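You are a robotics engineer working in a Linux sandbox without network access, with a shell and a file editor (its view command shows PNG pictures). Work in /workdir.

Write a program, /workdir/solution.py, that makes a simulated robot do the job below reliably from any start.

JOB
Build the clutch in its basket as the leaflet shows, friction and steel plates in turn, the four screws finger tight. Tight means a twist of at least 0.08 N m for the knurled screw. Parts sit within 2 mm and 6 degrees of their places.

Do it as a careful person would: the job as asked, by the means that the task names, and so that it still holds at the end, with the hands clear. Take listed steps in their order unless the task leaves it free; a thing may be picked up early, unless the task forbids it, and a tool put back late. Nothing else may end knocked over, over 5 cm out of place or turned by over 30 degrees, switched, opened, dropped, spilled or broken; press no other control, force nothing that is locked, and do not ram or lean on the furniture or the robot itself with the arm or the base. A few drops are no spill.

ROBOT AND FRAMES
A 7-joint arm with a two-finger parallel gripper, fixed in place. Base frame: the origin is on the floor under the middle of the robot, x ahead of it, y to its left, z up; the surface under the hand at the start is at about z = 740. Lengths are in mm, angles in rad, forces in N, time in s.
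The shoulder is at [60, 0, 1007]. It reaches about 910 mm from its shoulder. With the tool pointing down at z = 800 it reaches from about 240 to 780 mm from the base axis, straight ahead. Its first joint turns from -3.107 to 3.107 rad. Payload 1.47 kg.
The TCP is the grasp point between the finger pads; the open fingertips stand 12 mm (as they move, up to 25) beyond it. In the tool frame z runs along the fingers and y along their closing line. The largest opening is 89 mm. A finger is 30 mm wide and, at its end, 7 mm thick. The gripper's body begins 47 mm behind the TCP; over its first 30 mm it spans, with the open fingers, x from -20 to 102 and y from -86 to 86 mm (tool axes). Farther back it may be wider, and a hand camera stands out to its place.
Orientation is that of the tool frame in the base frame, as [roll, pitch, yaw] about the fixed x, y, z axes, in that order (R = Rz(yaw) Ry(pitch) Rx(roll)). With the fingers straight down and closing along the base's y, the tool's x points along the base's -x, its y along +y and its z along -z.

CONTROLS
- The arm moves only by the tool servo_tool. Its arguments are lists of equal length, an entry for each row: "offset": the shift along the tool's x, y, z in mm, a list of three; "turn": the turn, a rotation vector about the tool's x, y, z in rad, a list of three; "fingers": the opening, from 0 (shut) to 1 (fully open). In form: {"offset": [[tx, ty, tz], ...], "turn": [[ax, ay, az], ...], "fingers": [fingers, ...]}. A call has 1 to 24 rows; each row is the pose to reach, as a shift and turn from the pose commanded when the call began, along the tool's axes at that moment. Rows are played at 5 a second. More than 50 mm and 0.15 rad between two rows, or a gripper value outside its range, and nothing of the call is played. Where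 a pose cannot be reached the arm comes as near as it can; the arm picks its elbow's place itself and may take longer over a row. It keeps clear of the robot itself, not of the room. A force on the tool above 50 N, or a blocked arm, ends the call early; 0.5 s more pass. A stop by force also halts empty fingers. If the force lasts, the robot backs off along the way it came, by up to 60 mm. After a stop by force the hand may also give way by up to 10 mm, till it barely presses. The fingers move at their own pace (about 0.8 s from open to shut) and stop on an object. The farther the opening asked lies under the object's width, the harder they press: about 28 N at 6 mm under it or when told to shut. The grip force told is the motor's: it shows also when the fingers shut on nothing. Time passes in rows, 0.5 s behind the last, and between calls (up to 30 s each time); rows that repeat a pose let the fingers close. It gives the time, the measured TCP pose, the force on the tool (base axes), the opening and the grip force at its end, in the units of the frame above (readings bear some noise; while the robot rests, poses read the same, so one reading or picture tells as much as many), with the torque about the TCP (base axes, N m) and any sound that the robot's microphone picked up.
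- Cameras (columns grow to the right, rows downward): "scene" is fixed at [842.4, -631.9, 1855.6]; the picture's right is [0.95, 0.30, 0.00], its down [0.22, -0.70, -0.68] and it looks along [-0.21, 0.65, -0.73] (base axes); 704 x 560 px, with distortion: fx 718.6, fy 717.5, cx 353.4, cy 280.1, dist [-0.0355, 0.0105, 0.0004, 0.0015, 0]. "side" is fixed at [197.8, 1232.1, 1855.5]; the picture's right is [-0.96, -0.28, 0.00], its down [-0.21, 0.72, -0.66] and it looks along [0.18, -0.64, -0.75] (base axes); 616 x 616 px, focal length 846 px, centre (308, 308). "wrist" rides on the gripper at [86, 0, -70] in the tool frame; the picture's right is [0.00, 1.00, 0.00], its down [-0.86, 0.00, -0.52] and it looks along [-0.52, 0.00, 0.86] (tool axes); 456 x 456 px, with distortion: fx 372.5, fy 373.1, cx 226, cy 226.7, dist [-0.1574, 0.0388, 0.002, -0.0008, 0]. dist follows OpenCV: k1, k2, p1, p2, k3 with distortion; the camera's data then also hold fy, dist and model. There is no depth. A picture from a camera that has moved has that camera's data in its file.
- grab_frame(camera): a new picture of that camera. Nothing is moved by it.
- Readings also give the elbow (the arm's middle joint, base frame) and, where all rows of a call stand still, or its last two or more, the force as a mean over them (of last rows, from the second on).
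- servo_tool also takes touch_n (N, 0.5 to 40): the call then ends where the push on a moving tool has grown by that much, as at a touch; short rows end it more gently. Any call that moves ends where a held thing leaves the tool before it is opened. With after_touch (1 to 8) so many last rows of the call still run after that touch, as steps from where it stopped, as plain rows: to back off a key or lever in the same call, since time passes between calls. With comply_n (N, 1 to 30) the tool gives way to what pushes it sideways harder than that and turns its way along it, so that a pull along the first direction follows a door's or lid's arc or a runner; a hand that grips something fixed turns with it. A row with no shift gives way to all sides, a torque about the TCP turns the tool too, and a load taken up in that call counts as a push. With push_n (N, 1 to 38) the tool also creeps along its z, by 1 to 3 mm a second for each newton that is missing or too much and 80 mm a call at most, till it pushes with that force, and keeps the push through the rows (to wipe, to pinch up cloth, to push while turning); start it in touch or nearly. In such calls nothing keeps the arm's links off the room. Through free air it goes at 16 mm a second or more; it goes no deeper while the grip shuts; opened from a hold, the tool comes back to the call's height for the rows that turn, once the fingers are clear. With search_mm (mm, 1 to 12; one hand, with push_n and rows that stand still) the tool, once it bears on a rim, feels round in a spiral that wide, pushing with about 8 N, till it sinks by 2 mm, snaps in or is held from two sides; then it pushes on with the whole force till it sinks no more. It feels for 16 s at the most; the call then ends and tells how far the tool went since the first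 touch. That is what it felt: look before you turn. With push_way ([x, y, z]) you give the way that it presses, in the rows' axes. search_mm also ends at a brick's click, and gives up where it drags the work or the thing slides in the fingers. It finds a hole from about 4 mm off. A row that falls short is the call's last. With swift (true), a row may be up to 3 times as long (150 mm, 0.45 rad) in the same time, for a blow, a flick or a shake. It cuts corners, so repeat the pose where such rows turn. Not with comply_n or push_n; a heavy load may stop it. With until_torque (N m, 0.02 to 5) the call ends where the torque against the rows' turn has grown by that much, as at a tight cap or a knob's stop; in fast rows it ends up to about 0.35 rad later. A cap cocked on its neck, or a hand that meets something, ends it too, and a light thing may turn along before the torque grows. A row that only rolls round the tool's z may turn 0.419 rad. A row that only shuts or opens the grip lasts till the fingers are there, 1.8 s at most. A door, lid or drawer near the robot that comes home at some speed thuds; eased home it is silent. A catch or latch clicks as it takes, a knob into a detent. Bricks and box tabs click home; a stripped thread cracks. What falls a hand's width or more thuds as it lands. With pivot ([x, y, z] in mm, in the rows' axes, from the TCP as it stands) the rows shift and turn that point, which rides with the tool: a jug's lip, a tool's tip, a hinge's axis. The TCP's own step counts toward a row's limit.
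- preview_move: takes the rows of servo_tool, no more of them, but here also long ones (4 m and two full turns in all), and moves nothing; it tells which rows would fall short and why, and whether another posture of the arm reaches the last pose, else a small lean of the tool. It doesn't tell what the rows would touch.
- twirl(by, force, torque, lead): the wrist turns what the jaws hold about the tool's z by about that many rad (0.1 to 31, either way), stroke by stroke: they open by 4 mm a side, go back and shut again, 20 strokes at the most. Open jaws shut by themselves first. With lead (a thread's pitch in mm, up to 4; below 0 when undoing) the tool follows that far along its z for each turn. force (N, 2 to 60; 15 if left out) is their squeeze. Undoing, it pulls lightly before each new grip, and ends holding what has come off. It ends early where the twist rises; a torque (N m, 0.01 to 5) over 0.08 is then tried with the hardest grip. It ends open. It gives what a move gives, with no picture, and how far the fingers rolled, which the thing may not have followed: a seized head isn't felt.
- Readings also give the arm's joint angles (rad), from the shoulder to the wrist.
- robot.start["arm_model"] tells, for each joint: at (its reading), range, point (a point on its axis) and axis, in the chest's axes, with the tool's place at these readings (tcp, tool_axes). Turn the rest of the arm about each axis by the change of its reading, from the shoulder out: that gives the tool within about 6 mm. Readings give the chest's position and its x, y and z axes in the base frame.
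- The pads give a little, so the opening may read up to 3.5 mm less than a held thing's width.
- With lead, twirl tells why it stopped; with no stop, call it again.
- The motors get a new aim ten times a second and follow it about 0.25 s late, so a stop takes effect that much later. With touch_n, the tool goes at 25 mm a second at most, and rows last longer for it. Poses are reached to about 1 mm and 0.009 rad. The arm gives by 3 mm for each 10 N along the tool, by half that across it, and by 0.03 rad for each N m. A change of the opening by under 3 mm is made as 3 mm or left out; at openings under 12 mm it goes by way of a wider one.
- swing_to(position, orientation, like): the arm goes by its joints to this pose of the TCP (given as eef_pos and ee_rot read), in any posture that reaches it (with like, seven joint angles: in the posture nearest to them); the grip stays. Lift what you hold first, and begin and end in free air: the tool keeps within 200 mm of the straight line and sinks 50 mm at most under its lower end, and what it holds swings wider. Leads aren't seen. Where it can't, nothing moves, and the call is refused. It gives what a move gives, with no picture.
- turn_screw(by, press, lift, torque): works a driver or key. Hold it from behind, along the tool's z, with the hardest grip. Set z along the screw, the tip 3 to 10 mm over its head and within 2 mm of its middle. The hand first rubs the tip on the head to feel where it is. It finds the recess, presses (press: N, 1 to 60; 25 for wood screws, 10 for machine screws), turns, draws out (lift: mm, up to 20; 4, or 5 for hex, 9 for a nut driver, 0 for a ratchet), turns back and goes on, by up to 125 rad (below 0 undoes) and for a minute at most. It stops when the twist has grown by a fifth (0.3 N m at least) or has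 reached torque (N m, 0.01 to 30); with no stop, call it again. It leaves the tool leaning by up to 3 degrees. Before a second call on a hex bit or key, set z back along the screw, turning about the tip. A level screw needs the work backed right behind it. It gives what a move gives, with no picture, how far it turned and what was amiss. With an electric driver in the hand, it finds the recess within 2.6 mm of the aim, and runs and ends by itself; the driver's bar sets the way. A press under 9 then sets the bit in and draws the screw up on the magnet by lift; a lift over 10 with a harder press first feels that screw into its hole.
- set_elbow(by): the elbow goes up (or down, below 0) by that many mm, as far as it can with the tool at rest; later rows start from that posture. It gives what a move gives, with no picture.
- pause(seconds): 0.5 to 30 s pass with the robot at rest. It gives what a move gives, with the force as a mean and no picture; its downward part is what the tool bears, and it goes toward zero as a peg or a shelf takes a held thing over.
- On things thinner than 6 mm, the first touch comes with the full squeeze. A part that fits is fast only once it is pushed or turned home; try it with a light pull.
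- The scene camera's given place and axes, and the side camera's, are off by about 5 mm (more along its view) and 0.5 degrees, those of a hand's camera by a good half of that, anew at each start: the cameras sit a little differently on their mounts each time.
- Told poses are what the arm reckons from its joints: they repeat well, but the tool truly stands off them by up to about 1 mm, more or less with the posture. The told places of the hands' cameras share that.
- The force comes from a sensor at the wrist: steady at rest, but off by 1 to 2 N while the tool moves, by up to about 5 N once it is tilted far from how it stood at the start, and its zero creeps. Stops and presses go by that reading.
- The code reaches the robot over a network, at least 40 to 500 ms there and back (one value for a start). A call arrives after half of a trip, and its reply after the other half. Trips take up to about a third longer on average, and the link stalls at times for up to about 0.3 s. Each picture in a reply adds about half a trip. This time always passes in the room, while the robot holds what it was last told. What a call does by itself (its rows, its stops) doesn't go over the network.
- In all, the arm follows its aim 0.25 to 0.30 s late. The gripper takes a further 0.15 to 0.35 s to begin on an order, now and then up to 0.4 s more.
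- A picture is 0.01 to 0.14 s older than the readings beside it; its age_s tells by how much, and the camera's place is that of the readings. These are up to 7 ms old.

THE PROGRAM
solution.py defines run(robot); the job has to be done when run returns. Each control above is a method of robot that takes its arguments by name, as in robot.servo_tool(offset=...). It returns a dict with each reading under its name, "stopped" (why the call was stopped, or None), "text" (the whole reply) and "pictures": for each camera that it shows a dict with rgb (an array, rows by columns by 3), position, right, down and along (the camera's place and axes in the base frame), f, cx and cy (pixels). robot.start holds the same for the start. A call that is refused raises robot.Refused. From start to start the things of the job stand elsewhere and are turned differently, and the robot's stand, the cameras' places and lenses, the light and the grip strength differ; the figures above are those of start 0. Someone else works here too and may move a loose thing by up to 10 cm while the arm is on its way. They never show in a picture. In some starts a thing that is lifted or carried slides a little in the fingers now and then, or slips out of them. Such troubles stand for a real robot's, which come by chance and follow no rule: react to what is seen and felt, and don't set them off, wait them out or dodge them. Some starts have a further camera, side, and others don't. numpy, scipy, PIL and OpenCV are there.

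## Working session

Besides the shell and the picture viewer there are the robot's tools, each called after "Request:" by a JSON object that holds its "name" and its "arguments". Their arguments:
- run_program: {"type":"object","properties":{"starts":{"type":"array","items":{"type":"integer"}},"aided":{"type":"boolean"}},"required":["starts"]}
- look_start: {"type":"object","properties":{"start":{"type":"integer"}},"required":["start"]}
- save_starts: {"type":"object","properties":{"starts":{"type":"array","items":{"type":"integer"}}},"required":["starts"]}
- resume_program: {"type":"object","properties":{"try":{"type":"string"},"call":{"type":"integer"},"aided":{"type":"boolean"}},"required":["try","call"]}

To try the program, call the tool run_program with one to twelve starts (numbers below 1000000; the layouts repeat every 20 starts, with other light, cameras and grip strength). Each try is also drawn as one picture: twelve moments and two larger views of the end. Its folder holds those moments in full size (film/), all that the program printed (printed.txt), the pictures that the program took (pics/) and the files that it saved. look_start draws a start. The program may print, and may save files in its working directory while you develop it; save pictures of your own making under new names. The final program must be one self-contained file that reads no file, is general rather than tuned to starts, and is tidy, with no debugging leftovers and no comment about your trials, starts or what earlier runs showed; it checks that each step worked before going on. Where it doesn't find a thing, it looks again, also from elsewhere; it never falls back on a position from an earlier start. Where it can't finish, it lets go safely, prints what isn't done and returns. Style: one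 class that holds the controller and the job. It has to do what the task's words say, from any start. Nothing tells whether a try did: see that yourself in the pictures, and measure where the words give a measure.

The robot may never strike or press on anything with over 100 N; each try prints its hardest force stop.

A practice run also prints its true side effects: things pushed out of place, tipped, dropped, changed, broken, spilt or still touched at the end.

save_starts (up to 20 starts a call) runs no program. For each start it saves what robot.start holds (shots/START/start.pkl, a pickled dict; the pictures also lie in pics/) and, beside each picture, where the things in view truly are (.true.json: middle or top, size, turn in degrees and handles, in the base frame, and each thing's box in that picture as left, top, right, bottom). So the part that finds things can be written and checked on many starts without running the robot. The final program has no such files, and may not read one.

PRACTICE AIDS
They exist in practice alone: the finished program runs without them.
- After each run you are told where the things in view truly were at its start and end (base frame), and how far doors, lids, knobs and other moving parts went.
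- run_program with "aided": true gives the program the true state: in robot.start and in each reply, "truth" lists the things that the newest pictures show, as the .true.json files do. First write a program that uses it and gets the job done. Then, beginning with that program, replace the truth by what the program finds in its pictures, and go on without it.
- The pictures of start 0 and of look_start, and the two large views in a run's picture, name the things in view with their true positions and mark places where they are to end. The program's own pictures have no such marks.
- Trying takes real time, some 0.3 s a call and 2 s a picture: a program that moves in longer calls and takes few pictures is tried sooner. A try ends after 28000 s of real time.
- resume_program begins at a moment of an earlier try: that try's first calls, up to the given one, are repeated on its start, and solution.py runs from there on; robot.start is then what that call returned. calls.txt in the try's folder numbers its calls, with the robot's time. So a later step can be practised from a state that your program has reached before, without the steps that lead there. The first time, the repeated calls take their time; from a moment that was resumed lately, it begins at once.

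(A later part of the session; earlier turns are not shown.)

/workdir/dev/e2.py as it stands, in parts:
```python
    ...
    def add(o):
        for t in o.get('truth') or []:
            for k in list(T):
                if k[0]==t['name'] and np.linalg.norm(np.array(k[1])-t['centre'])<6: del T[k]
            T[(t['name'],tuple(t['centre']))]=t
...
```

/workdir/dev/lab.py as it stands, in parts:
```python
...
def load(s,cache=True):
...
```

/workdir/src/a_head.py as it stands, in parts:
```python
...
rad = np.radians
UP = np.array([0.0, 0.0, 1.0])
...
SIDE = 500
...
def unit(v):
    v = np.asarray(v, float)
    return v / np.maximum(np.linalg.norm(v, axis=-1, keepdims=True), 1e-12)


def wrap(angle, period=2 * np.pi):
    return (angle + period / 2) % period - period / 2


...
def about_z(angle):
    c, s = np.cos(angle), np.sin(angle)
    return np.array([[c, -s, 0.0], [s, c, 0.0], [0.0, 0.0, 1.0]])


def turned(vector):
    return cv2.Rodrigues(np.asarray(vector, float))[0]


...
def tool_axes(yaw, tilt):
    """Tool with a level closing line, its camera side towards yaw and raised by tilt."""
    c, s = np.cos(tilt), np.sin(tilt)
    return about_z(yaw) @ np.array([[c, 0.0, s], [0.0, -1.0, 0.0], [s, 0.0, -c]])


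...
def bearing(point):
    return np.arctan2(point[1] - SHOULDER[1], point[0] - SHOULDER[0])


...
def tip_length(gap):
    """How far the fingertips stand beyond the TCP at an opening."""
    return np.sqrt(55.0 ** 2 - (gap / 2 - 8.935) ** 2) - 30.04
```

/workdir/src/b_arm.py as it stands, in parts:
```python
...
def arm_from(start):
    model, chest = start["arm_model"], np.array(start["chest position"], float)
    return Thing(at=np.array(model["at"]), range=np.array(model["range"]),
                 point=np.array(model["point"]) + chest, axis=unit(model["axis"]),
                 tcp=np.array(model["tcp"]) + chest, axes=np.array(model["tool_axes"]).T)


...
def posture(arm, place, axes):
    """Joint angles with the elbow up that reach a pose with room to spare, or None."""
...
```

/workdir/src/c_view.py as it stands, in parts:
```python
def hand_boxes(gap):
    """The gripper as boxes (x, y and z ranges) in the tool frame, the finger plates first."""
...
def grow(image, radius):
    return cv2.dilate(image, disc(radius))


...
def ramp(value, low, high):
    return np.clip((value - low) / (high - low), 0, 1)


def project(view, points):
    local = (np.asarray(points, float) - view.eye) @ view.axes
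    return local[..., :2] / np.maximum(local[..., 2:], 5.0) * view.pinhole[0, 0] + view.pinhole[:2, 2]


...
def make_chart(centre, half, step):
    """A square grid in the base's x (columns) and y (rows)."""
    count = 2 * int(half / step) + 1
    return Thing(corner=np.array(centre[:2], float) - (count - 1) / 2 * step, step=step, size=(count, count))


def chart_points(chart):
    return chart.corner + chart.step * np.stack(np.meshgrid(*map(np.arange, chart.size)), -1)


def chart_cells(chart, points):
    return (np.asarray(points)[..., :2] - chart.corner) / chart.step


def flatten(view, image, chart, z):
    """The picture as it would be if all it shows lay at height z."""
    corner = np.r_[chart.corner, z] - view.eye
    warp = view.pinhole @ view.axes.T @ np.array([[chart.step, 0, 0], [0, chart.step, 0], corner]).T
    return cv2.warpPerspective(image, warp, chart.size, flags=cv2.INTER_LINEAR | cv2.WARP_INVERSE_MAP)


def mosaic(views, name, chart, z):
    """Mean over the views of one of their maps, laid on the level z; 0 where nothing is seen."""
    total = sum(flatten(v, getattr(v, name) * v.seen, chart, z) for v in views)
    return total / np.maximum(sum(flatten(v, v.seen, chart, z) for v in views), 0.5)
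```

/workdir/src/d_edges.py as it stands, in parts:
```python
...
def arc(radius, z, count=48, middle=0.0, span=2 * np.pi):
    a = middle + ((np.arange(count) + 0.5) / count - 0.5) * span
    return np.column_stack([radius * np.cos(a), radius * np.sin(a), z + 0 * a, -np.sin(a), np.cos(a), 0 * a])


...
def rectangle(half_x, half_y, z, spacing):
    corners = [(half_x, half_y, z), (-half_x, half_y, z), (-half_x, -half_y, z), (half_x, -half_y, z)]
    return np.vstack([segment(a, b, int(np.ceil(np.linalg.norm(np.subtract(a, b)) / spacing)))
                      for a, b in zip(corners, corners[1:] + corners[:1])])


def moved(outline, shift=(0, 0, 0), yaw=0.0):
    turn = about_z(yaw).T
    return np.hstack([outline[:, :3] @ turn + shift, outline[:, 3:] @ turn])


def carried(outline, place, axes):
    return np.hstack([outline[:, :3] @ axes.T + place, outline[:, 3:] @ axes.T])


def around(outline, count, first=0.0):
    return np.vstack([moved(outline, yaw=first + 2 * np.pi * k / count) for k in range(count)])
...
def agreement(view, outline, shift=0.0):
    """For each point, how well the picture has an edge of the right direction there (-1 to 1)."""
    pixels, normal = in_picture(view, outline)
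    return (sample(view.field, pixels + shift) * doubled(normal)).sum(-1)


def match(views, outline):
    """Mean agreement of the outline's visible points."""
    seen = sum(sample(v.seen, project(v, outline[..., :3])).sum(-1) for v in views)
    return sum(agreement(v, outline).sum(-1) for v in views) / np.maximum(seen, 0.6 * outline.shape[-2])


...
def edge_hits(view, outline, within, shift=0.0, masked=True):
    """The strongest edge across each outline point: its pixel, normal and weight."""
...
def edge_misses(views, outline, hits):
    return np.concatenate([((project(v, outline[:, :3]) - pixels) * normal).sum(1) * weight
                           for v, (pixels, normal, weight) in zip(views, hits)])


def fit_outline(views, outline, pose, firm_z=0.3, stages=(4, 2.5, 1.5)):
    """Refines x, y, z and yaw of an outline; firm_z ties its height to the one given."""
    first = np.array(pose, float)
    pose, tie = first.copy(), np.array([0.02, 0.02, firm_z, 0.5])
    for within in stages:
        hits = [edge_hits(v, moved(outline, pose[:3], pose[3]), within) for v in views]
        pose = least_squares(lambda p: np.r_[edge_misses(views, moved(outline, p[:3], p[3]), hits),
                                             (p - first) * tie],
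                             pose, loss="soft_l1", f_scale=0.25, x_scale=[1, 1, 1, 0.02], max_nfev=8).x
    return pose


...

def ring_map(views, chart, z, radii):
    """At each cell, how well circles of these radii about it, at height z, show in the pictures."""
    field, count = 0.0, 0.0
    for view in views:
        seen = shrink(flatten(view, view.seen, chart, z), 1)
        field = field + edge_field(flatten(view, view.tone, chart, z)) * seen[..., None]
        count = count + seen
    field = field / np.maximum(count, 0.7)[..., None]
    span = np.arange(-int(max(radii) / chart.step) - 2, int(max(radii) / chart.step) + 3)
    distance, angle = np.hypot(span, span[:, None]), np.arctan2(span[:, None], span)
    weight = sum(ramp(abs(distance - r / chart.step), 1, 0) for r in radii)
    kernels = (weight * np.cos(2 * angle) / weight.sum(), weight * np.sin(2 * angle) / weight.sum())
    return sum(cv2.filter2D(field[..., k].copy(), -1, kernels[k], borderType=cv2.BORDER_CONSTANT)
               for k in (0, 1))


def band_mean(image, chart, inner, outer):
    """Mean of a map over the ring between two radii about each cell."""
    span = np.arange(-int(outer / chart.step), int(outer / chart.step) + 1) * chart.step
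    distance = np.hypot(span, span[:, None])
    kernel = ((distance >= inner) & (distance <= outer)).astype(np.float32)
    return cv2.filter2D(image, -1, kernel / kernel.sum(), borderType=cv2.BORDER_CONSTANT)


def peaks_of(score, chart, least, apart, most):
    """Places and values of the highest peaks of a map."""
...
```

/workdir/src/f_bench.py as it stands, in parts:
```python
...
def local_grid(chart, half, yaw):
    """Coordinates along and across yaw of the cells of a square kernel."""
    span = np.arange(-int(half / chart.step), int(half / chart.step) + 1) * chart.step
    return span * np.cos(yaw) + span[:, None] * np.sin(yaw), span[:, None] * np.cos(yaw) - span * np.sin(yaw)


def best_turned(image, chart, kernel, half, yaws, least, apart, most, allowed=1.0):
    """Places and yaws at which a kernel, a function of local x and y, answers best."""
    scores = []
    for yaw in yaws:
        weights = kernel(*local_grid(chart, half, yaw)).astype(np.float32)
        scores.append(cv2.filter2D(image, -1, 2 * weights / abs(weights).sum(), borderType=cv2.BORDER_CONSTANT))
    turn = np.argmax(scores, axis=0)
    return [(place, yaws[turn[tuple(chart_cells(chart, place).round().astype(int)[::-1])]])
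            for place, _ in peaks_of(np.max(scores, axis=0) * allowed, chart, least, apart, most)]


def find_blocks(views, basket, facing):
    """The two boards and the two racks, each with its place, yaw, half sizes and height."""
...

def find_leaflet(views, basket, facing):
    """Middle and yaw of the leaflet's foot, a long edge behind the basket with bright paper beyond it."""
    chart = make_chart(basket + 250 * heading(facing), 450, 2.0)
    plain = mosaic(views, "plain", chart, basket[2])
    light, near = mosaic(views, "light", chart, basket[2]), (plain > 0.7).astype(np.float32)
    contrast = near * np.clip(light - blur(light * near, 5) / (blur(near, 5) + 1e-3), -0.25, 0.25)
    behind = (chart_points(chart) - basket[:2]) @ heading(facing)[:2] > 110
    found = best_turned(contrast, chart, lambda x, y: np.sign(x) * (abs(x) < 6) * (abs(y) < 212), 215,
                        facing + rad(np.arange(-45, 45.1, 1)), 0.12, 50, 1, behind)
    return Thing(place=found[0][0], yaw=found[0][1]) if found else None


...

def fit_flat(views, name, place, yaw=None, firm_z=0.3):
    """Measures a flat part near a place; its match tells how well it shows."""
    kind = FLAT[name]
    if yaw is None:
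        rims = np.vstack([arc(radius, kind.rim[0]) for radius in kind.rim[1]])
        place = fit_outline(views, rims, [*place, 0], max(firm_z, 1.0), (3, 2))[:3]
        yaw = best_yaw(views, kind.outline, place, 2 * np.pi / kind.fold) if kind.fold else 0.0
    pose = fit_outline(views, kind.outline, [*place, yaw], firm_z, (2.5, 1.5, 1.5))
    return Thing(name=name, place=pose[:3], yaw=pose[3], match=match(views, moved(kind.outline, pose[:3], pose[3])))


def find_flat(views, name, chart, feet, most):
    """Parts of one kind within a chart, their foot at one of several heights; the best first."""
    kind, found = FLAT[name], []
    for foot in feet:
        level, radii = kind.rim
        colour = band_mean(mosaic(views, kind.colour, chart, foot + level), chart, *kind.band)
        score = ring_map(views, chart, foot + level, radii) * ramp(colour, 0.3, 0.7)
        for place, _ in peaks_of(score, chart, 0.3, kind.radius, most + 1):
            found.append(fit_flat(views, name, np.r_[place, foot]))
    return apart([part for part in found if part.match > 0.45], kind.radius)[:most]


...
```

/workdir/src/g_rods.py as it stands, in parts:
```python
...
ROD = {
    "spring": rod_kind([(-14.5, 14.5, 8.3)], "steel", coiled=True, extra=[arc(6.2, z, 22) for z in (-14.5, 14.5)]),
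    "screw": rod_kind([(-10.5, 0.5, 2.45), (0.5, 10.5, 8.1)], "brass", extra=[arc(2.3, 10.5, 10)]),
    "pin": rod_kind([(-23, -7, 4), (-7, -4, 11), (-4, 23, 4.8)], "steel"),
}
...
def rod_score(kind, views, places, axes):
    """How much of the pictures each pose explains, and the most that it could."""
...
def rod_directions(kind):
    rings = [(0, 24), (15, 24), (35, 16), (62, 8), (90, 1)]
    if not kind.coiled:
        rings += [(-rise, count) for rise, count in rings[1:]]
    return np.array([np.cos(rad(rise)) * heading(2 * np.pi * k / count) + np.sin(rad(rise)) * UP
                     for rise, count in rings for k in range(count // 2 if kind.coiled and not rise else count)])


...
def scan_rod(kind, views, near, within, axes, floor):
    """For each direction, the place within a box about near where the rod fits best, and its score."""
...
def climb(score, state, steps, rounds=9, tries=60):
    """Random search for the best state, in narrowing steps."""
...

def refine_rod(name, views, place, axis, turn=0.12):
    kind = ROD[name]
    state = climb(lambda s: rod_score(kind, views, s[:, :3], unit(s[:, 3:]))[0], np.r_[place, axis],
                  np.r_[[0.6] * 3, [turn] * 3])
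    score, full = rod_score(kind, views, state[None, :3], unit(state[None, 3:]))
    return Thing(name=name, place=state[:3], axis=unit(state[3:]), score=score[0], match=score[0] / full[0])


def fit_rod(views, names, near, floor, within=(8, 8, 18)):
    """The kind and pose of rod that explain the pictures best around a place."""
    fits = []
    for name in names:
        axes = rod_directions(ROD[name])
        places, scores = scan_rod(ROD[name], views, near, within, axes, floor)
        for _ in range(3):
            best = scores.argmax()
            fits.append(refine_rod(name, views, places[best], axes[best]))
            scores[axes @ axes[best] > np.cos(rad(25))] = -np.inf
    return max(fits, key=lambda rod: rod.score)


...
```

```bash
cd /workdir; cp -r src src_v0; python3 - <<'EOF'
s=open('/workdir/src/d_edges.py').read()
a=s.index('def fit_outline'); b=s.index('def ring_map')
s=s[:a]+'''def fit_outline(views, outline, place, axes, lean=400.0, height=0.3, spin=0.5, stages=(2.5, 1.5, 1.5)):
    """Refines an outline's pose; lean, height and spin tie it to the one given."""
    change, tie = np.zeros(6), np.array([0.02, 0.02, height, lean, lean, spin])
    posed = lambda c: carried(outline, place + c[:3], turned(c[3:]) @ axes)
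    for within in stages:
        hits = [edge_hits(view, posed(change), within) for view in views]
        change = least_squares(lambda c: np.r_[soft(edge_misses(views, posed(c), hits)), c * tie], change,
                               x_scale=[1, 1, 1, 0.02, 0.02, 0.02], max_nfev=8).x
    return Thing(place=place + change[:3], axes=turned(change[3:]) @ axes, match=match(views, posed(change)))


def soft(misses):
    """Misses as they count in a fit that heeds stray ones little."""
    return misses / (1 + (misses / 0.5) ** 2) ** 0.25


def best_yaw(views, outline, place, period, step=rad(1.5)):
    yaws = np.arange(0, period, step)
    return yaws[match(views, np.array([moved(outline, place, yaw) for yaw in yaws])).argmax()]


'''+s[b:]
s=s.replace('''def carried(outline, place, axes):
    return np.hstack([outline[:, :3] @ axes.T + place, outline[:, 3:] @ axes.T])
''','''def carried(outline, place, axes):
    """An outline at a pose, or at each of several."""
    turn = np.swapaxes(axes, -1, -2)
    return np.concatenate([outline[:, :3] @ turn + np.asarray(place)[..., None, :], outline[:, 3:] @ turn], -1)
''')
s=s.replace('''    turn = about_z(yaw).T
    return np.hstack([outline[:, :3] @ turn + shift, outline[:, 3:] @ turn])
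''','''    return carried(outline, shift, about_z(yaw))
''')
open('/workdir/src/d_edges.py','w').write(s)

s=open('/workdir/src/f_bench.py').read()
a=s.index('            fits = []\n'); b=s.index('def find_leaflet')
s=s[:a]+'''            fits = [fit_outline(views, rectangle(*half, height, 12), np.r_[place, basket[2]], about_z(yaw),
                                lean=1e4, height=50, stages=(3, 2)) for height in heights]
            best = int(np.argmax([fit.match for fit in fits]))
            blocks.append(Thing(place=fits[best].place, axes=fits[best].axes, half=half, height=heights[best]))
    return blocks


'''+s[b:]
a=s.index('def fit_flat'); b=s.index('def find_flat')
s=s[:a]+'''def fit_flat(views, name, place, axes=None, **ties):
    """Measures a flat part near a pose; its match tells how well it shows."""
    kind = FLAT[name]
    if axes is None:
        rims = np.vstack([arc(radius, kind.rim[0]) for radius in kind.rim[1]])
        place = fit_outline(views, rims, place, np.eye(3), height=1.0, stages=(3, 2)).place
        axes = about_z(best_yaw(views, kind.outline, place, 2 * np.pi / kind.fold) if kind.fold else 0.0)
    return Thing(name=name, **vars(fit_outline(views, kind.outline, place, axes, **ties)))


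'''+s[b:]
open('/workdir/src/f_bench.py','w').write(s)

s=open('/workdir/src/g_rods.py').read()
a=s.index('def refine_rod')
s=s[:a]+'''def rod_axes(axis):
    """Axes with z along a rod and y level."""
    side = unit(np.cross(UP, axis)) if abs(axis[2]) < 0.9999 else np.array([0.0, 1.0, 0.0])
    return np.column_stack([np.cross(side, axis), side, axis])


def rod_at(name, views, place, axis):
    score, full = rod_score(ROD[name], views, place[None], axis[None])
    return Thing(name=name, place=place, axes=rod_axes(axis), score=score[0], match=score[0] / full[0])


def refine_rod(name, views, place, axis, turn=0.12, rise=0.6):
    state = climb(lambda s: rod_score(ROD[name], views, s[:, :3], unit(s[:, 3:]))[0], np.r_[place, axis],
                  np.r_[0.6, 0.6, rise, [turn] * 3])
    return rod_at(name, views, state[:3], unit(state[3:]))


def coil_match(views, states):
    """How well the wire of a spring shows, for states of place, axis and turn about the axis."""
    turns = np.arange(0, 7.01, 1 / 20)
    height = np.interp(turns, [0, 1, 6, 7], [-13.9, -11.7, 11.7, 13.9])[:, None]
    axis = unit(states[:, None, 3:6])
    first = unit(np.cross(axis, UP))
    angle = (2 * np.pi * turns + states[:, 6:])[..., None]
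    outward = np.cos(angle) * first + np.sin(angle) * np.cross(axis, first)
    wire = states[:, None, :3] + 7.3 * outward + height * axis
    along, total = unit(np.gradient(wire, axis=1)), 0.0
    for view in views:
        sight = unit(view.eye - wire)
        across = unit(np.cross(along, sight))
        weight = ramp((outward * sight).sum(-1), -0.6, -0.2)
        shown = sum(agreement(view, np.concatenate([wire + side * across, along], -1)) for side in (1.1, -1.1)) / 2
        total = total + (weight * shown).sum(1) / weight.sum(1)
    return total / len(views)


def refine_coil(views, rod):
    """A spring seen from the side gives its slope away only by its wire."""
    level = unit(rod.axes[:, 2] * [1, 1, 0])
    states = np.array([climb(lambda s: coil_match(views, s), np.r_[rod.place, unit(level + rise * UP), turn],
                             np.array([0.5, 0.5, 0.7, 0.04, 0.04, 0.1, 0.5]), 7, 36)
                       for rise in (-0.3, 0, 0.3, rod.axes[2, 2]) for turn in np.arange(4) * np.pi / 2])
    best = states[coil_match(views, states).argmax()]
    return rod_at("spring", views, best[:3], unit(best[3:6]))


def fit_rod(views, names, near, floor, within=(9, 9, 18)):
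    """The kind and pose of rod that explain the pictures best around a place."""
    fits = []
    for name in names:
        axes = rod_directions(ROD[name])
        places, scores = scan_rod(ROD[name], views, near, within, axes, floor)
        for _ in range(3):
            best = scores.argmax()
            fits.append(refine_rod(name, views, places[best], axes[best]))
            scores[axes @ axes[best] > np.cos(rad(25))] = -np.inf
    rod = max(fits, key=lambda fit: fit.score)
    if ROD[rod.name].coiled and abs(rod.axes[2, 2]) < 0.8:
        rod = refine_coil(views, rod)
    axis = rod.axes[:, 2]
    if abs(axis[2]) > np.cos(rad(7)):
        return refine_rod(rod.name, views, rod.place, UP * np.sign(axis[2]), turn=0)
    return rod_at(rod.name, views, rod.place, unit(axis * [1, 1, 0])) if abs(axis[2]) < 0.07 else rod


def blank_out(view, solids):
    """A copy of a view in which these solids have lost their colour."""
    mask = np.zeros((SIDE, SIDE), np.uint8)
    for points in solids:
        cv2.fillConvexPoly(mask, cv2.convexHull(project(view, points).round().clip(-2000, 2000).astype(np.int32)), 1)
    kept = 1 - grow(mask, 3)
    return Thing(**{**vars(view), "steel": view.steel * kept, "brass": view.brass * kept})


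def spot_rods(views, chart, table, colour, allowed):
    """Places where the pictures agree on a lump of this colour and of a rod's size."""
    x, y = local_grid(chart, 27, 0)
    sectors = [((abs(np.hypot(x, y) - 23) < 3) & (abs(wrap(np.arctan2(y, x) - side, np.pi)) < 0.25)).astype(np.float32)
               for side in np.arange(8) * np.pi / 8]
    heights, lumps = table + np.array([7, 15, 23, 31, 41]), []
    for z in heights:
        share = mosaic(views, colour, chart, z)
        around_it = np.max([cv2.filter2D(share, -1, sector / sector.sum()) for sector in sectors], axis=0)
        lumps.append(band_mean(share, chart, 0, 7) - 0.5 * around_it)
    level = np.argmax(lumps, axis=0)
    return [Thing(name=colour, place=np.r_[place, heights[level[cell_of(chart, place)]]], match=value)
            for place, value in peaks_of(np.max(lumps, axis=0) * allowed, chart, 0.3, 24, 10)]
'''
open('/workdir/src/g_rods.py','w').write(s)
s=open('/workdir/src/f_bench.py').read()
s=s.replace("turn[tuple(chart_cells(chart, place).round().astype(int)[::-1])]","turn[cell_of(chart, place)]")
open('/workdir/src/f_bench.py','w').write(s)
s=open('/workdir/src/c_view.py').read()
s=s.replace('''def flatten(''','''def cell_of(chart, points):
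    """Row and column of the chart's cell nearest to each point."""
    cells = np.rint(chart_cells(chart, points)).astype(int).clip(0, chart.size[0] - 1)
    return cells[..., 1], cells[..., 0]


def flatten(''')
open('/workdir/src/c_view.py','w').write(s)
EOF
cat > src/h_plan.py <<'EOF'


# ---------------------------------------------------------------- obstacles
# A solid is a set of points; it stands for the column under them, up to the highest.

MARGINS = (0, 1, 2, 4, 7)
HEADROOM = np.array([0.7, 1.1, 1.5, 2.0])
COMFORT = np.array([0.0, 0.6, 0.9, 1.0])


def drum(radius, z, x=0.0, y=0.0):
    return arc(radius, z, 12 + int(radius))[:, :3] + [x, y, 0]


def slab(half_x, half_y, z, x=0.0, y=0.0):
    return np.array([(x + i * half_x, y + j * half_y, z) for i in (-1, 1) for j in (-1, 1)], float)


def posed(solids, thing):
    return [points @ thing.axes.T + thing.place for points in solids]


def basket_solids(basket):
    wall = [arc(r, 76.5, 3, a, rad(7.5))[:, :3] for a in rad(np.arange(0, 360, 5)) for r in (58.4, 62.2)]
    return posed([slab(75, 75, 10), drum(68.5, 40), drum(59, 45), drum(10.1, 65)]
                 + [drum(6.5, 15, x, y) for x in (-63, 63) for y in (-63, 63)]
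                 + [np.vstack(pair) for pair in zip(wall[::2], wall[1::2])], basket)


def block_solids(block):
    if block.height == 6:
        extras = [slab(60, 3.8, 16, x, y + side) for x in (-78, 78) for y in (-73, 73) for side in (-27.5, 27.5)]
    elif block.height == 8:
        extras = [drum(5.2, 20, x) for x in (-129, -79, -29, 21)] + [slab(3, 23, 17, x) for x in (83, 107)]
    else:
        extras = [drum(8, 27, 126), drum(5, 33, 126)]
    return posed([slab(*block.half, block.height)] + extras, block)


def leaflet_solids(leaflet, table):
    steps = [slab(30, 225, 12 + 1.9 * back, back + 15) for back in range(0, 150, 10)]
    return posed(steps, Thing(place=np.r_[leaflet.place, table], axes=about_z(leaflet.yaw)))


def part_solids(part):
    if part.name in ROD:
        return posed([np.vstack([drum(radius, low), drum(radius, high)])
                      for low, high, radius in ROD[part.name].drums], part)
    if part.name not in FLAT:
        return [drum(16, 20) + part.place]
    posts = [(x, y) for x in (-19.1, 19.1) for y in (-19.1, 19.1)]
    shapes = {"hub": [drum(56.1, 4), drum(45.6, 24.5)] + [drum(4.8, 42, *post) for post in posts],
              "pressure plate": [np.vstack([drum(56.3, 20), drum(36, 0)]), drum(11.8, 30)]}
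    kind = FLAT[part.name]
    return posed(shapes.get(part.name, [np.vstack([drum(kind.radius, z) for z in (0, kind.height)])]), part)


def make_terrain(centre, table, solids):
    """Heights of all that stands on the table, widened by each of the margins."""
    chart = make_chart(centre, 640, 1.0)
    heights = np.full(chart.size, table, np.float32)
    for points in sorted(solids, key=lambda points: points[:, 2].max()):
        hull = cv2.convexHull(np.rint(8 * chart_cells(chart, points)).astype(np.int32))
        cv2.fillConvexPoly(heights, hull, float(points[:, 2].max()), shift=3)
    return Thing(chart=chart, heights=np.array([grow(heights, margin) for margin in MARGINS]),
                 wide=cv2.dilate(heights, np.ones((33, 33))))


def finger_profile(gap):
    """The rim of a finger's face, as x and z in the tool frame."""
    tip, a = tip_length(gap), rad(np.arange(0, 91, 22.5))
    half = np.vstack([np.c_[np.arange(1, 12, 2), np.full(6, tip)],
                      np.c_[11.5 + 3.5 * np.sin(a), tip - 3.5 + 3.5 * np.cos(a)],
                      np.c_[np.full(15, 15), tip - np.arange(5.5, 42, 2.5)]])
    return np.vstack([half[::-1] * [-1, 1], half])


def hand_points(*gaps):
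    """Points on the hand for all openings between these: close ones on the fingers, sparse ones behind."""
    boxes = np.array([hand_boxes(gap) for gap in gaps])
    boxes = np.stack([boxes[..., ::2].min(0), boxes[..., 1::2].max(0)], -1)[::2]
    spaced = lambda low, high, step: np.linspace(low, high, int((high - low) / step) + 2)
    profile, groups = finger_profile(max(gaps, key=tip_length)), []
    for i, (x, y, z) in enumerate(np.vstack([boxes, [[(-50, 50), (0, 50), (-300, -150)]]])):
        step = 3 if i < 2 else 9 if i < len(boxes) else 16
        if i:
            profile = np.array([(a, b) for a in spaced(*x, step) for b in spaced(*z, step) if a in x or b == z[1]])
        groups.append([(a, side * b, c) for a, c in profile for b in spaced(*y, step) for side in (1, -1)])
    return Thing(close=np.vstack(groups[:2]), sparse=np.vstack(groups[2:]))


def sinking(heights, chart, points, places, axes):
    """For each pose, how far the lowest of the points lies under the heights."""
    world = points @ np.swapaxes(axes, 1, 2) + places[:, None]
    rows, columns = cell_of(chart, world)
    return (heights[..., rows, columns] - world[..., 2]).max(-1)


def lift_needed(terrain, hand, places, axes):
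    """For each margin and pose, how far the hand has to be raised to be clear."""
    close = sinking(terrain.heights[:-1], terrain.chart, hand.close, places, axes) + HEADROOM[:, None]
    return np.maximum(close, sinking(terrain.heights[-1], terrain.chart, hand.sparse, places, axes) + 5)


def in_sight(terrain, point, eye):
    ray = point + np.arange(3, 160, 2)[:, None] * unit(eye - point)
    return (terrain.heights[3][cell_of(terrain.chart, ray)] < ray[:, 2] + 3).all()


# ---------------------------------------------------------------- grips
# A grip is the tool's pose in the part's axes, with the openings: width, before, to hold, to let go.

def flat_grips(name):
    width, free, hold, release, tips, level, offsets = {
        "washer": (37.8, 47, 30, 45, (-2.5, 0.8), 2, [0]),
        "hub": (63.6, 73, 50, 71, (28,), 36, [45]),
        "friction plate": (None, -7, 5, -3, (-3,), 1.5, range(0, 45, 9)),
        "steel plate": (73.2, -7, 5, -3, (-3.2,), 1, [0]),
        "bearing": (23.8, 33, 16, 29, (-1.5, 0.8), 3, [0]),
        "pressure plate": (23.6, 34, 12, 29, (21.5,), 26, range(0, 90, 15))}[name]
    inside, grips = free < 0, []
    for tilt in (0, 12, 24, 36, 48):
        for rank, tip in enumerate(tips):
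            for offset in offsets:
                axes, gap = tool_axes(0, rad(tilt)), width or 75
                rim = np.insert(finger_profile(gap), 1, 0, axis=1) @ axes.T
                chord = rim[rim[:, 2] < rim[:, 2].min() + level - tip + 0.5, 0]
                gap = width or 2 * np.sqrt(46.1 ** 2 - (np.ptp(chord) / 2) ** 2) - 14
                rim = np.insert(finger_profile(gap + 2 * inside), 1, 0, axis=1) @ axes.T
                place = np.array([-(chord.min() + chord.max()) / 2, 0, tip - rim[:, 2].min()])
                grips.append(Thing(place=about_z(rad(offset)) @ place, axes=about_z(rad(offset)) @ axes,
                                   width=gap, free=free + inside * gap, hold=hold + inside * gap,
                                   release=release + inside * gap, inside=inside,
                                   merit=-tilt / 60 - rank))
    return grips


def pad_depth(points, gap):
    """How far points (x and z in the tool frame) lie within the face of a finger."""
    x, z = abs(points[..., 0]) - 11.5, points[..., 1] - tip_length(gap) + 3.5
    return 3.5 - np.hypot(np.maximum(x, 0), np.maximum(z, 0)) - np.minimum(np.maximum(x, z), 0)


def rod_grips(name):
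    drums, grips = ROD[name].drums, []
    x, z = (g.ravel() for g in np.meshgrid(np.arange(-14, 14.1, 2), np.arange(-12, 16, 1.5)))
    for low, high, radius in drums[{"spring": [0], "screw": [0, 1], "pin": [2]}[name]]:
        width = 2 * radius
        middles = np.c_[x, tip_length(width) + z]
        for tilt in rad(np.arange(-180, 180, 10)):
            along, across = np.array([np.sin(tilt), -np.cos(tilt)]), np.array([np.cos(tilt), np.sin(tilt)])
            span = np.arange(low + 0.25, high, 0.5) - (low + high) / 2
            depth = pad_depth(middles[:, None] + span[:, None] * along, width)
            contact = 0.5 * ramp(depth, 0, 3.5 if radius > 3 else 2).sum(1)
            room = np.full(len(middles), 3.0)
            for other in drums[drums[:, 2] > radius]:
                face = np.array([(s - (low + high) / 2) * along + r * across for s in np.linspace(*other[:2], 5)
                                 for r in np.linspace(-other[2], other[2], 9)])
                room = np.minimum(room, -pad_depth(middles[:, None] + face, width).max(1))
            enough = min(9, 0.75 * (high - low)) if radius > 3 else 5
            merits = 3 * np.minimum(contact / enough - 1, 0) + 0.4 * (room - 3) - 0.01 * abs(x)
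            for i in np.flatnonzero((contact > 0.5 * enough) & (room > 0.8) & (contact < 2.1 * enough)):
                axes = tool_axes(0, tilt)
                grips.append(Thing(place=(low + high) / 2 * UP - axes @ np.insert(middles[i], 1, 0), axes=axes,
                                   width=width, free=max(width + 7, 13), hold=max(width - 8, 0),
                                   release=max(width + 5, 13), inside=False, merit=merits[i]))
    return grips


def like_poses(part):
    """The axes in which a part would look the same."""
    fold = (FLAT[part.name].fold if part.name in FLAT else 0) or 24
    turns = np.array([about_z(2 * np.pi * k / fold) for k in range(fold)])
    if part.name == "spring":
        turns = np.vstack([turns, turns * [1, -1, -1]])
    return part.axes @ turns


def best_pose(arm, terrain, hand, grip, place, poses, slack, hint):
    """The best way to bring a grip to a part in one of these poses, at most slack above it; or None."""
    axes = poses @ grip.axes
    places = place + poses @ grip.place
    usable = (abs(axes[:, 2, 1]) < 0.2) & (axes[:, 2, 2] < 0.05) & (axes[:, 2, 0] > -0.65)
    if not usable.any():
        return None
    axes, places, poses = axes[usable], places[usable], poses[usable]
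    lifts = np.maximum(lift_needed(terrain, hand, places, axes), 0)
    yaws = wrap(np.arctan2(axes[:, 0, 1], -axes[:, 1, 1]) - bearing(place))
    tilts = np.arctan2(axes[:, 2, 0], -axes[:, 2, 2])
    merits = COMFORT[:, None] - 0.03 * lifts - 0.04 * abs(yaws) - 0.15 * np.maximum(-tilts, tilts - 0.6).clip(0)
    merits[lifts > slack] = -np.inf
    for i in np.argsort(-merits.max(0)):
        if merits[:, i].max() <= hint:
            break
        key = (*np.round(np.r_[yaws[i], tilts[i]], 1), *np.round(place / 10))
        lift = lifts[merits[:, i].argmax(), i]
        if key not in arm.unreached and all(posture(arm, places[i] + up * UP, axes[i]) is not None for up in (0, 60)):
            return Thing(place=places[i], axes=axes[i], pose=poses[i], lift=lift, merit=merits[:, i].max())
        arm.unreached.add(key)
    return None


def plan_move(arm, terrain, part, grips, goals):
    """The best grip that takes a part from where it is to one of the goals; or None."""
    best, hands, poses = Thing(merit=-np.inf, grip=None), {}, like_poses(part)
    arm.unreached = set()
    for grip in sorted(grips, key=lambda grip: -grip.merit):
        spare = best.merit - grip.merit
        if spare > 1.85:
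            break
        if grip.width not in hands:
            hands[grip.width] = hand_points(grip.width, grip.free), hand_points(grip.width, grip.release)
        pick = best_pose(arm, terrain, hands[grip.width][0], grip, part.place, poses, 0, spare - 1)
        for goal in goals if pick else []:
            put = best_pose(arm, terrain, hands[grip.width][1], grip, goal.place, goal.poses, goal.slack,
                            best.merit - grip.merit - pick.merit + goal.cost)
            if put:
                best = Thing(merit=grip.merit + pick.merit + put.merit - goal.cost, grip=grip, pick=pick, put=put,
                             goal=goal)
    return best if best.grip else None
EOF
cat > dev/t2.py <<'EOF'
exec(open('/workdir/dev/lab.py').read())
G={n:(flat_grips(n) if n in FLAT else rod_grips(n)) for n in list(FLAT)+list(ROD)}; print({n:len(g) for n,g in G.items()})
h=hand_points(16,24); print(h.close.shape,h.sparse.shape)
for s in (20,21,22,23):
    D=load(s); arm=arm_from(D.start); B=Thing(place=D.basket[:3],axes=about_z(D.basket[3]))
    blocks=find_blocks(D.grid,B.place,D.A); L=find_leaflet(D.grid+[D.v['over']],B.place,D.A)
    ch=make_chart(D.basket[:2],560,1.25); ok=np.linalg.norm(chart_points(ch)-D.basket[:2],axis=2)>68
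    parts=sum([find_flat(D.grid,n,ch,[D.table+k.foot],k.count) for n,k in FLAT.items()],[])
    t=time.time(); vs=[blank_out(v,sum([part_solids(p) for p in parts if p.name=='washer'],[])) for v in D.grid]
    C=spot_rods(vs,ch,D.table,'steel',ok); print(time.time()-t,[(c.place.round(0),round(c.match,2)) for c in C]); print([(c.place.round(0),round(c.match,2)) for c in spot_rods(vs,ch,D.table,'brass',ok)])
    for i,(n,X) in enumerate(D.small):
        vs=[D.v[k] for k in ['part%d_%d'%(i,j) for j in range(3)] if k in D.pics]
        c=min(C,key=lambda c:np.linalg.norm(c.place[:2]-X[:2])); r=fit_rod(vs,['spring','pin'],c.place,D.table); parts.append(r); print('  ',r.name,r.place-X-[0,0,D.table-740],r.axes[:,2],round(r.match,2))
    pickle.dump((B,blocks,L,parts),open(f'/tmp/w{s}.pkl','wb'))
EOF
python3 dev/t2.py
```

```text
{'washer': 10, 'hub': 5, 'friction plate': 25, 'steel plate': 5, 'bearing': 10, 'pressure plate': 30, 'spring': 3954, 'screw': 4517, 'pin': 1697}
(790, 3) (1346, 3)
2.049221992492676 [(array([728., 386., 753.]), 1.0), (array([360., 268., 753.]), 0.99), (array([523., 293., 745.]), 0.99), (array([449., 345., 753.]), 0.99), (array([238., 273., 769.]), 0.8), (array([155., 390., 761.]), 0.78), (array([562., 435., 753.]), 0.77), (array([375., 183., 779.]), 0.75), (array([703., 603., 761.]), 0.74), (array([279., 266., 745.]), 0.69)]
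[(array([543.,  81., 745.]), 0.99), (array([709., 443., 745.]), 0.97), (array([368., 210., 745.]), 0.88), (array([507., 378., 761.]), 0.79), (array([412., 141., 745.]), 0.54), (array([ 734., -182.,  745.]), 0.48), (array([ 54., 499., 745.]), 0.47), (array([127., 425., 745.]), 0.46), (array([320., 250., 779.]), 0.43), (array([505.,  60., 769.]), 0.43)]
   spring [ 0.94 -0.28 -0.67] [0. 0. 1.] 0.39
   spring [ 0.39 -0.39 -0.69] [0. 0. 1.] 0.83
   spring [ 1.06 -0.46 -0.32] [-0.67 -0.74  0.11] 0.79
   spring [ 0.85 -0.83 -0.71] [0. 0. 1.] 0.78
   pin [ 1.35  0.13 -7.05] [ 0.  0. -1.] 0.6
1.632378101348877 [(array([650., 366., 754.]), 1.0), (array([342., 169., 746.]), 0.99), (array([ 555., -113.,  754.]), 0.99), (array([412., 242., 746.]), 0.99), (array([566., 174., 770.]), 0.79), (array([ 50., 237., 746.]), 0.77), (array([429., 121., 754.]), 0.76), (array([224., 177., 746.]), 0.73), (array([317.,  94., 780.]), 0.73), (array([ 67., 253., 780.]), 0.7)]
[(array([689., 274., 746.]), 0.98), (array([784., 218., 746.]), 0.97), (array([596., 339., 746.]), 0.93), (array([482., 174., 746.]), 0.83), (array([ 17., 392., 746.]), 0.56), (array([ 70., 339., 746.]), 0.55), (array([461., -33., 780.]), 0.54), (array([ 689., -278.,  746.]), 0.54), (array([370.,  39., 746.]), 0.52), (array([ 41., 386., 780.]), 0.51)]
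   spring [-0.87 -0.54 -0.02] [-0.63  0.78  0.  ] 0.88
   spring [-0.02 -0.86 -0.43] [0. 0. 1.] 0.8
   spring [-0.3  -0.55 -0.09] [0. 0. 1.] 0.66
   spring [-0.64 -0.31 -0.53] [0. 0. 1.] 0.85
   pin [-0.44 -0.03 -1.28] [0. 0. 1.] 0.77
1.7790043354034424 [(array([630., 322., 762.]), 1.0), (array([332., 278., 746.]), 1.0), (array([215., 210., 746.]), 0.97), (array([283., 278., 754.]), 0.93), (array([155., 245., 746.]), 0.87), (array([367., 215., 754.]), 0.78), (array([192., 230., 780.]), 0.74), (array([554., 347., 780.]), 0.68), (array([372.,  28., 746.]), 0.64), (array([228.,  50., 746.]), 0.62)]
[(array([575., 378., 746.]), 0.98), (array([785., 170., 746.]), 0.98), (array([317., 125., 746.]), 0.87), (array([532., 230., 746.]), 0.81), (array([122., 302., 770.]), 0.43), (array([ 609., -199.,  746.]), 0.42), (array([414.,   1., 754.]), 0.4), (array([328., 101., 780.]), 0.4), (array([ 22., 388., 746.]), 0.39), (array([-61., 471., 746.]), 0.37)]
   spring [-0.6  -0.46  0.07] [0. 0. 1.] 0.81
   spring [ 0.17 -0.67 -0.53] [0. 0. 1.] 0.74
   spring [-0.09 -1.29  0.42] [-0.68  0.74 -0.  ] 0.88
   spring [ 0.18 -0.77 -0.39] [0. 0. 1.] 0.68
   pin [ 0.   -1.04 -1.17] [0. 0. 1.] 0.78
1.762690782546997 [(array([726., 416., 754.]), 1.0), (array([469., 328., 746.]), 1.0), (array([666., 429., 754.]), 0.99), (array([391., 311., 754.]), 0.96), (array([517., 413., 746.]), 0.93), (array([465., 223., 754.]), 0.84), (array([239., 276., 780.]), 0.76), (array([342., 164., 780.]), 0.76), (array([375., 185., 780.]), 0.75), (array([170., 386., 762.]), 0.74)]
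[(array([647., 231., 762.]), 1.0), (array([546.,  96., 746.]), 0.98), (array([600., 445., 762.]), 0.9), (array([574., 130., 746.]), 0.81), (array([411., 141., 746.]), 0.6), (array([126., 425., 746.]), 0.56), (array([ 51., 501., 746.]), 0.53), (array([ 727., -176.,  746.]), 0.53), (array([502.,  59., 762.]), 0.49), (array([ 75., 496., 780.]), 0.48)]
   spring [ 0.85  1.01 -0.97] [-0.68  0.65  0.34] 0.74
   spring [ 0.17  0.54 -0.23] [-1.   -0.07  0.  ] 0.84
   spring [ 0.05  0.52 -1.22] [0. 0. 1.] 0.74
   spring [ 1.02  0.51 -1.84] [0. 0. 1.] 0.78
   pin [ 0.34  0.45 -1.88] [0. 0. 1.] 0.65
```

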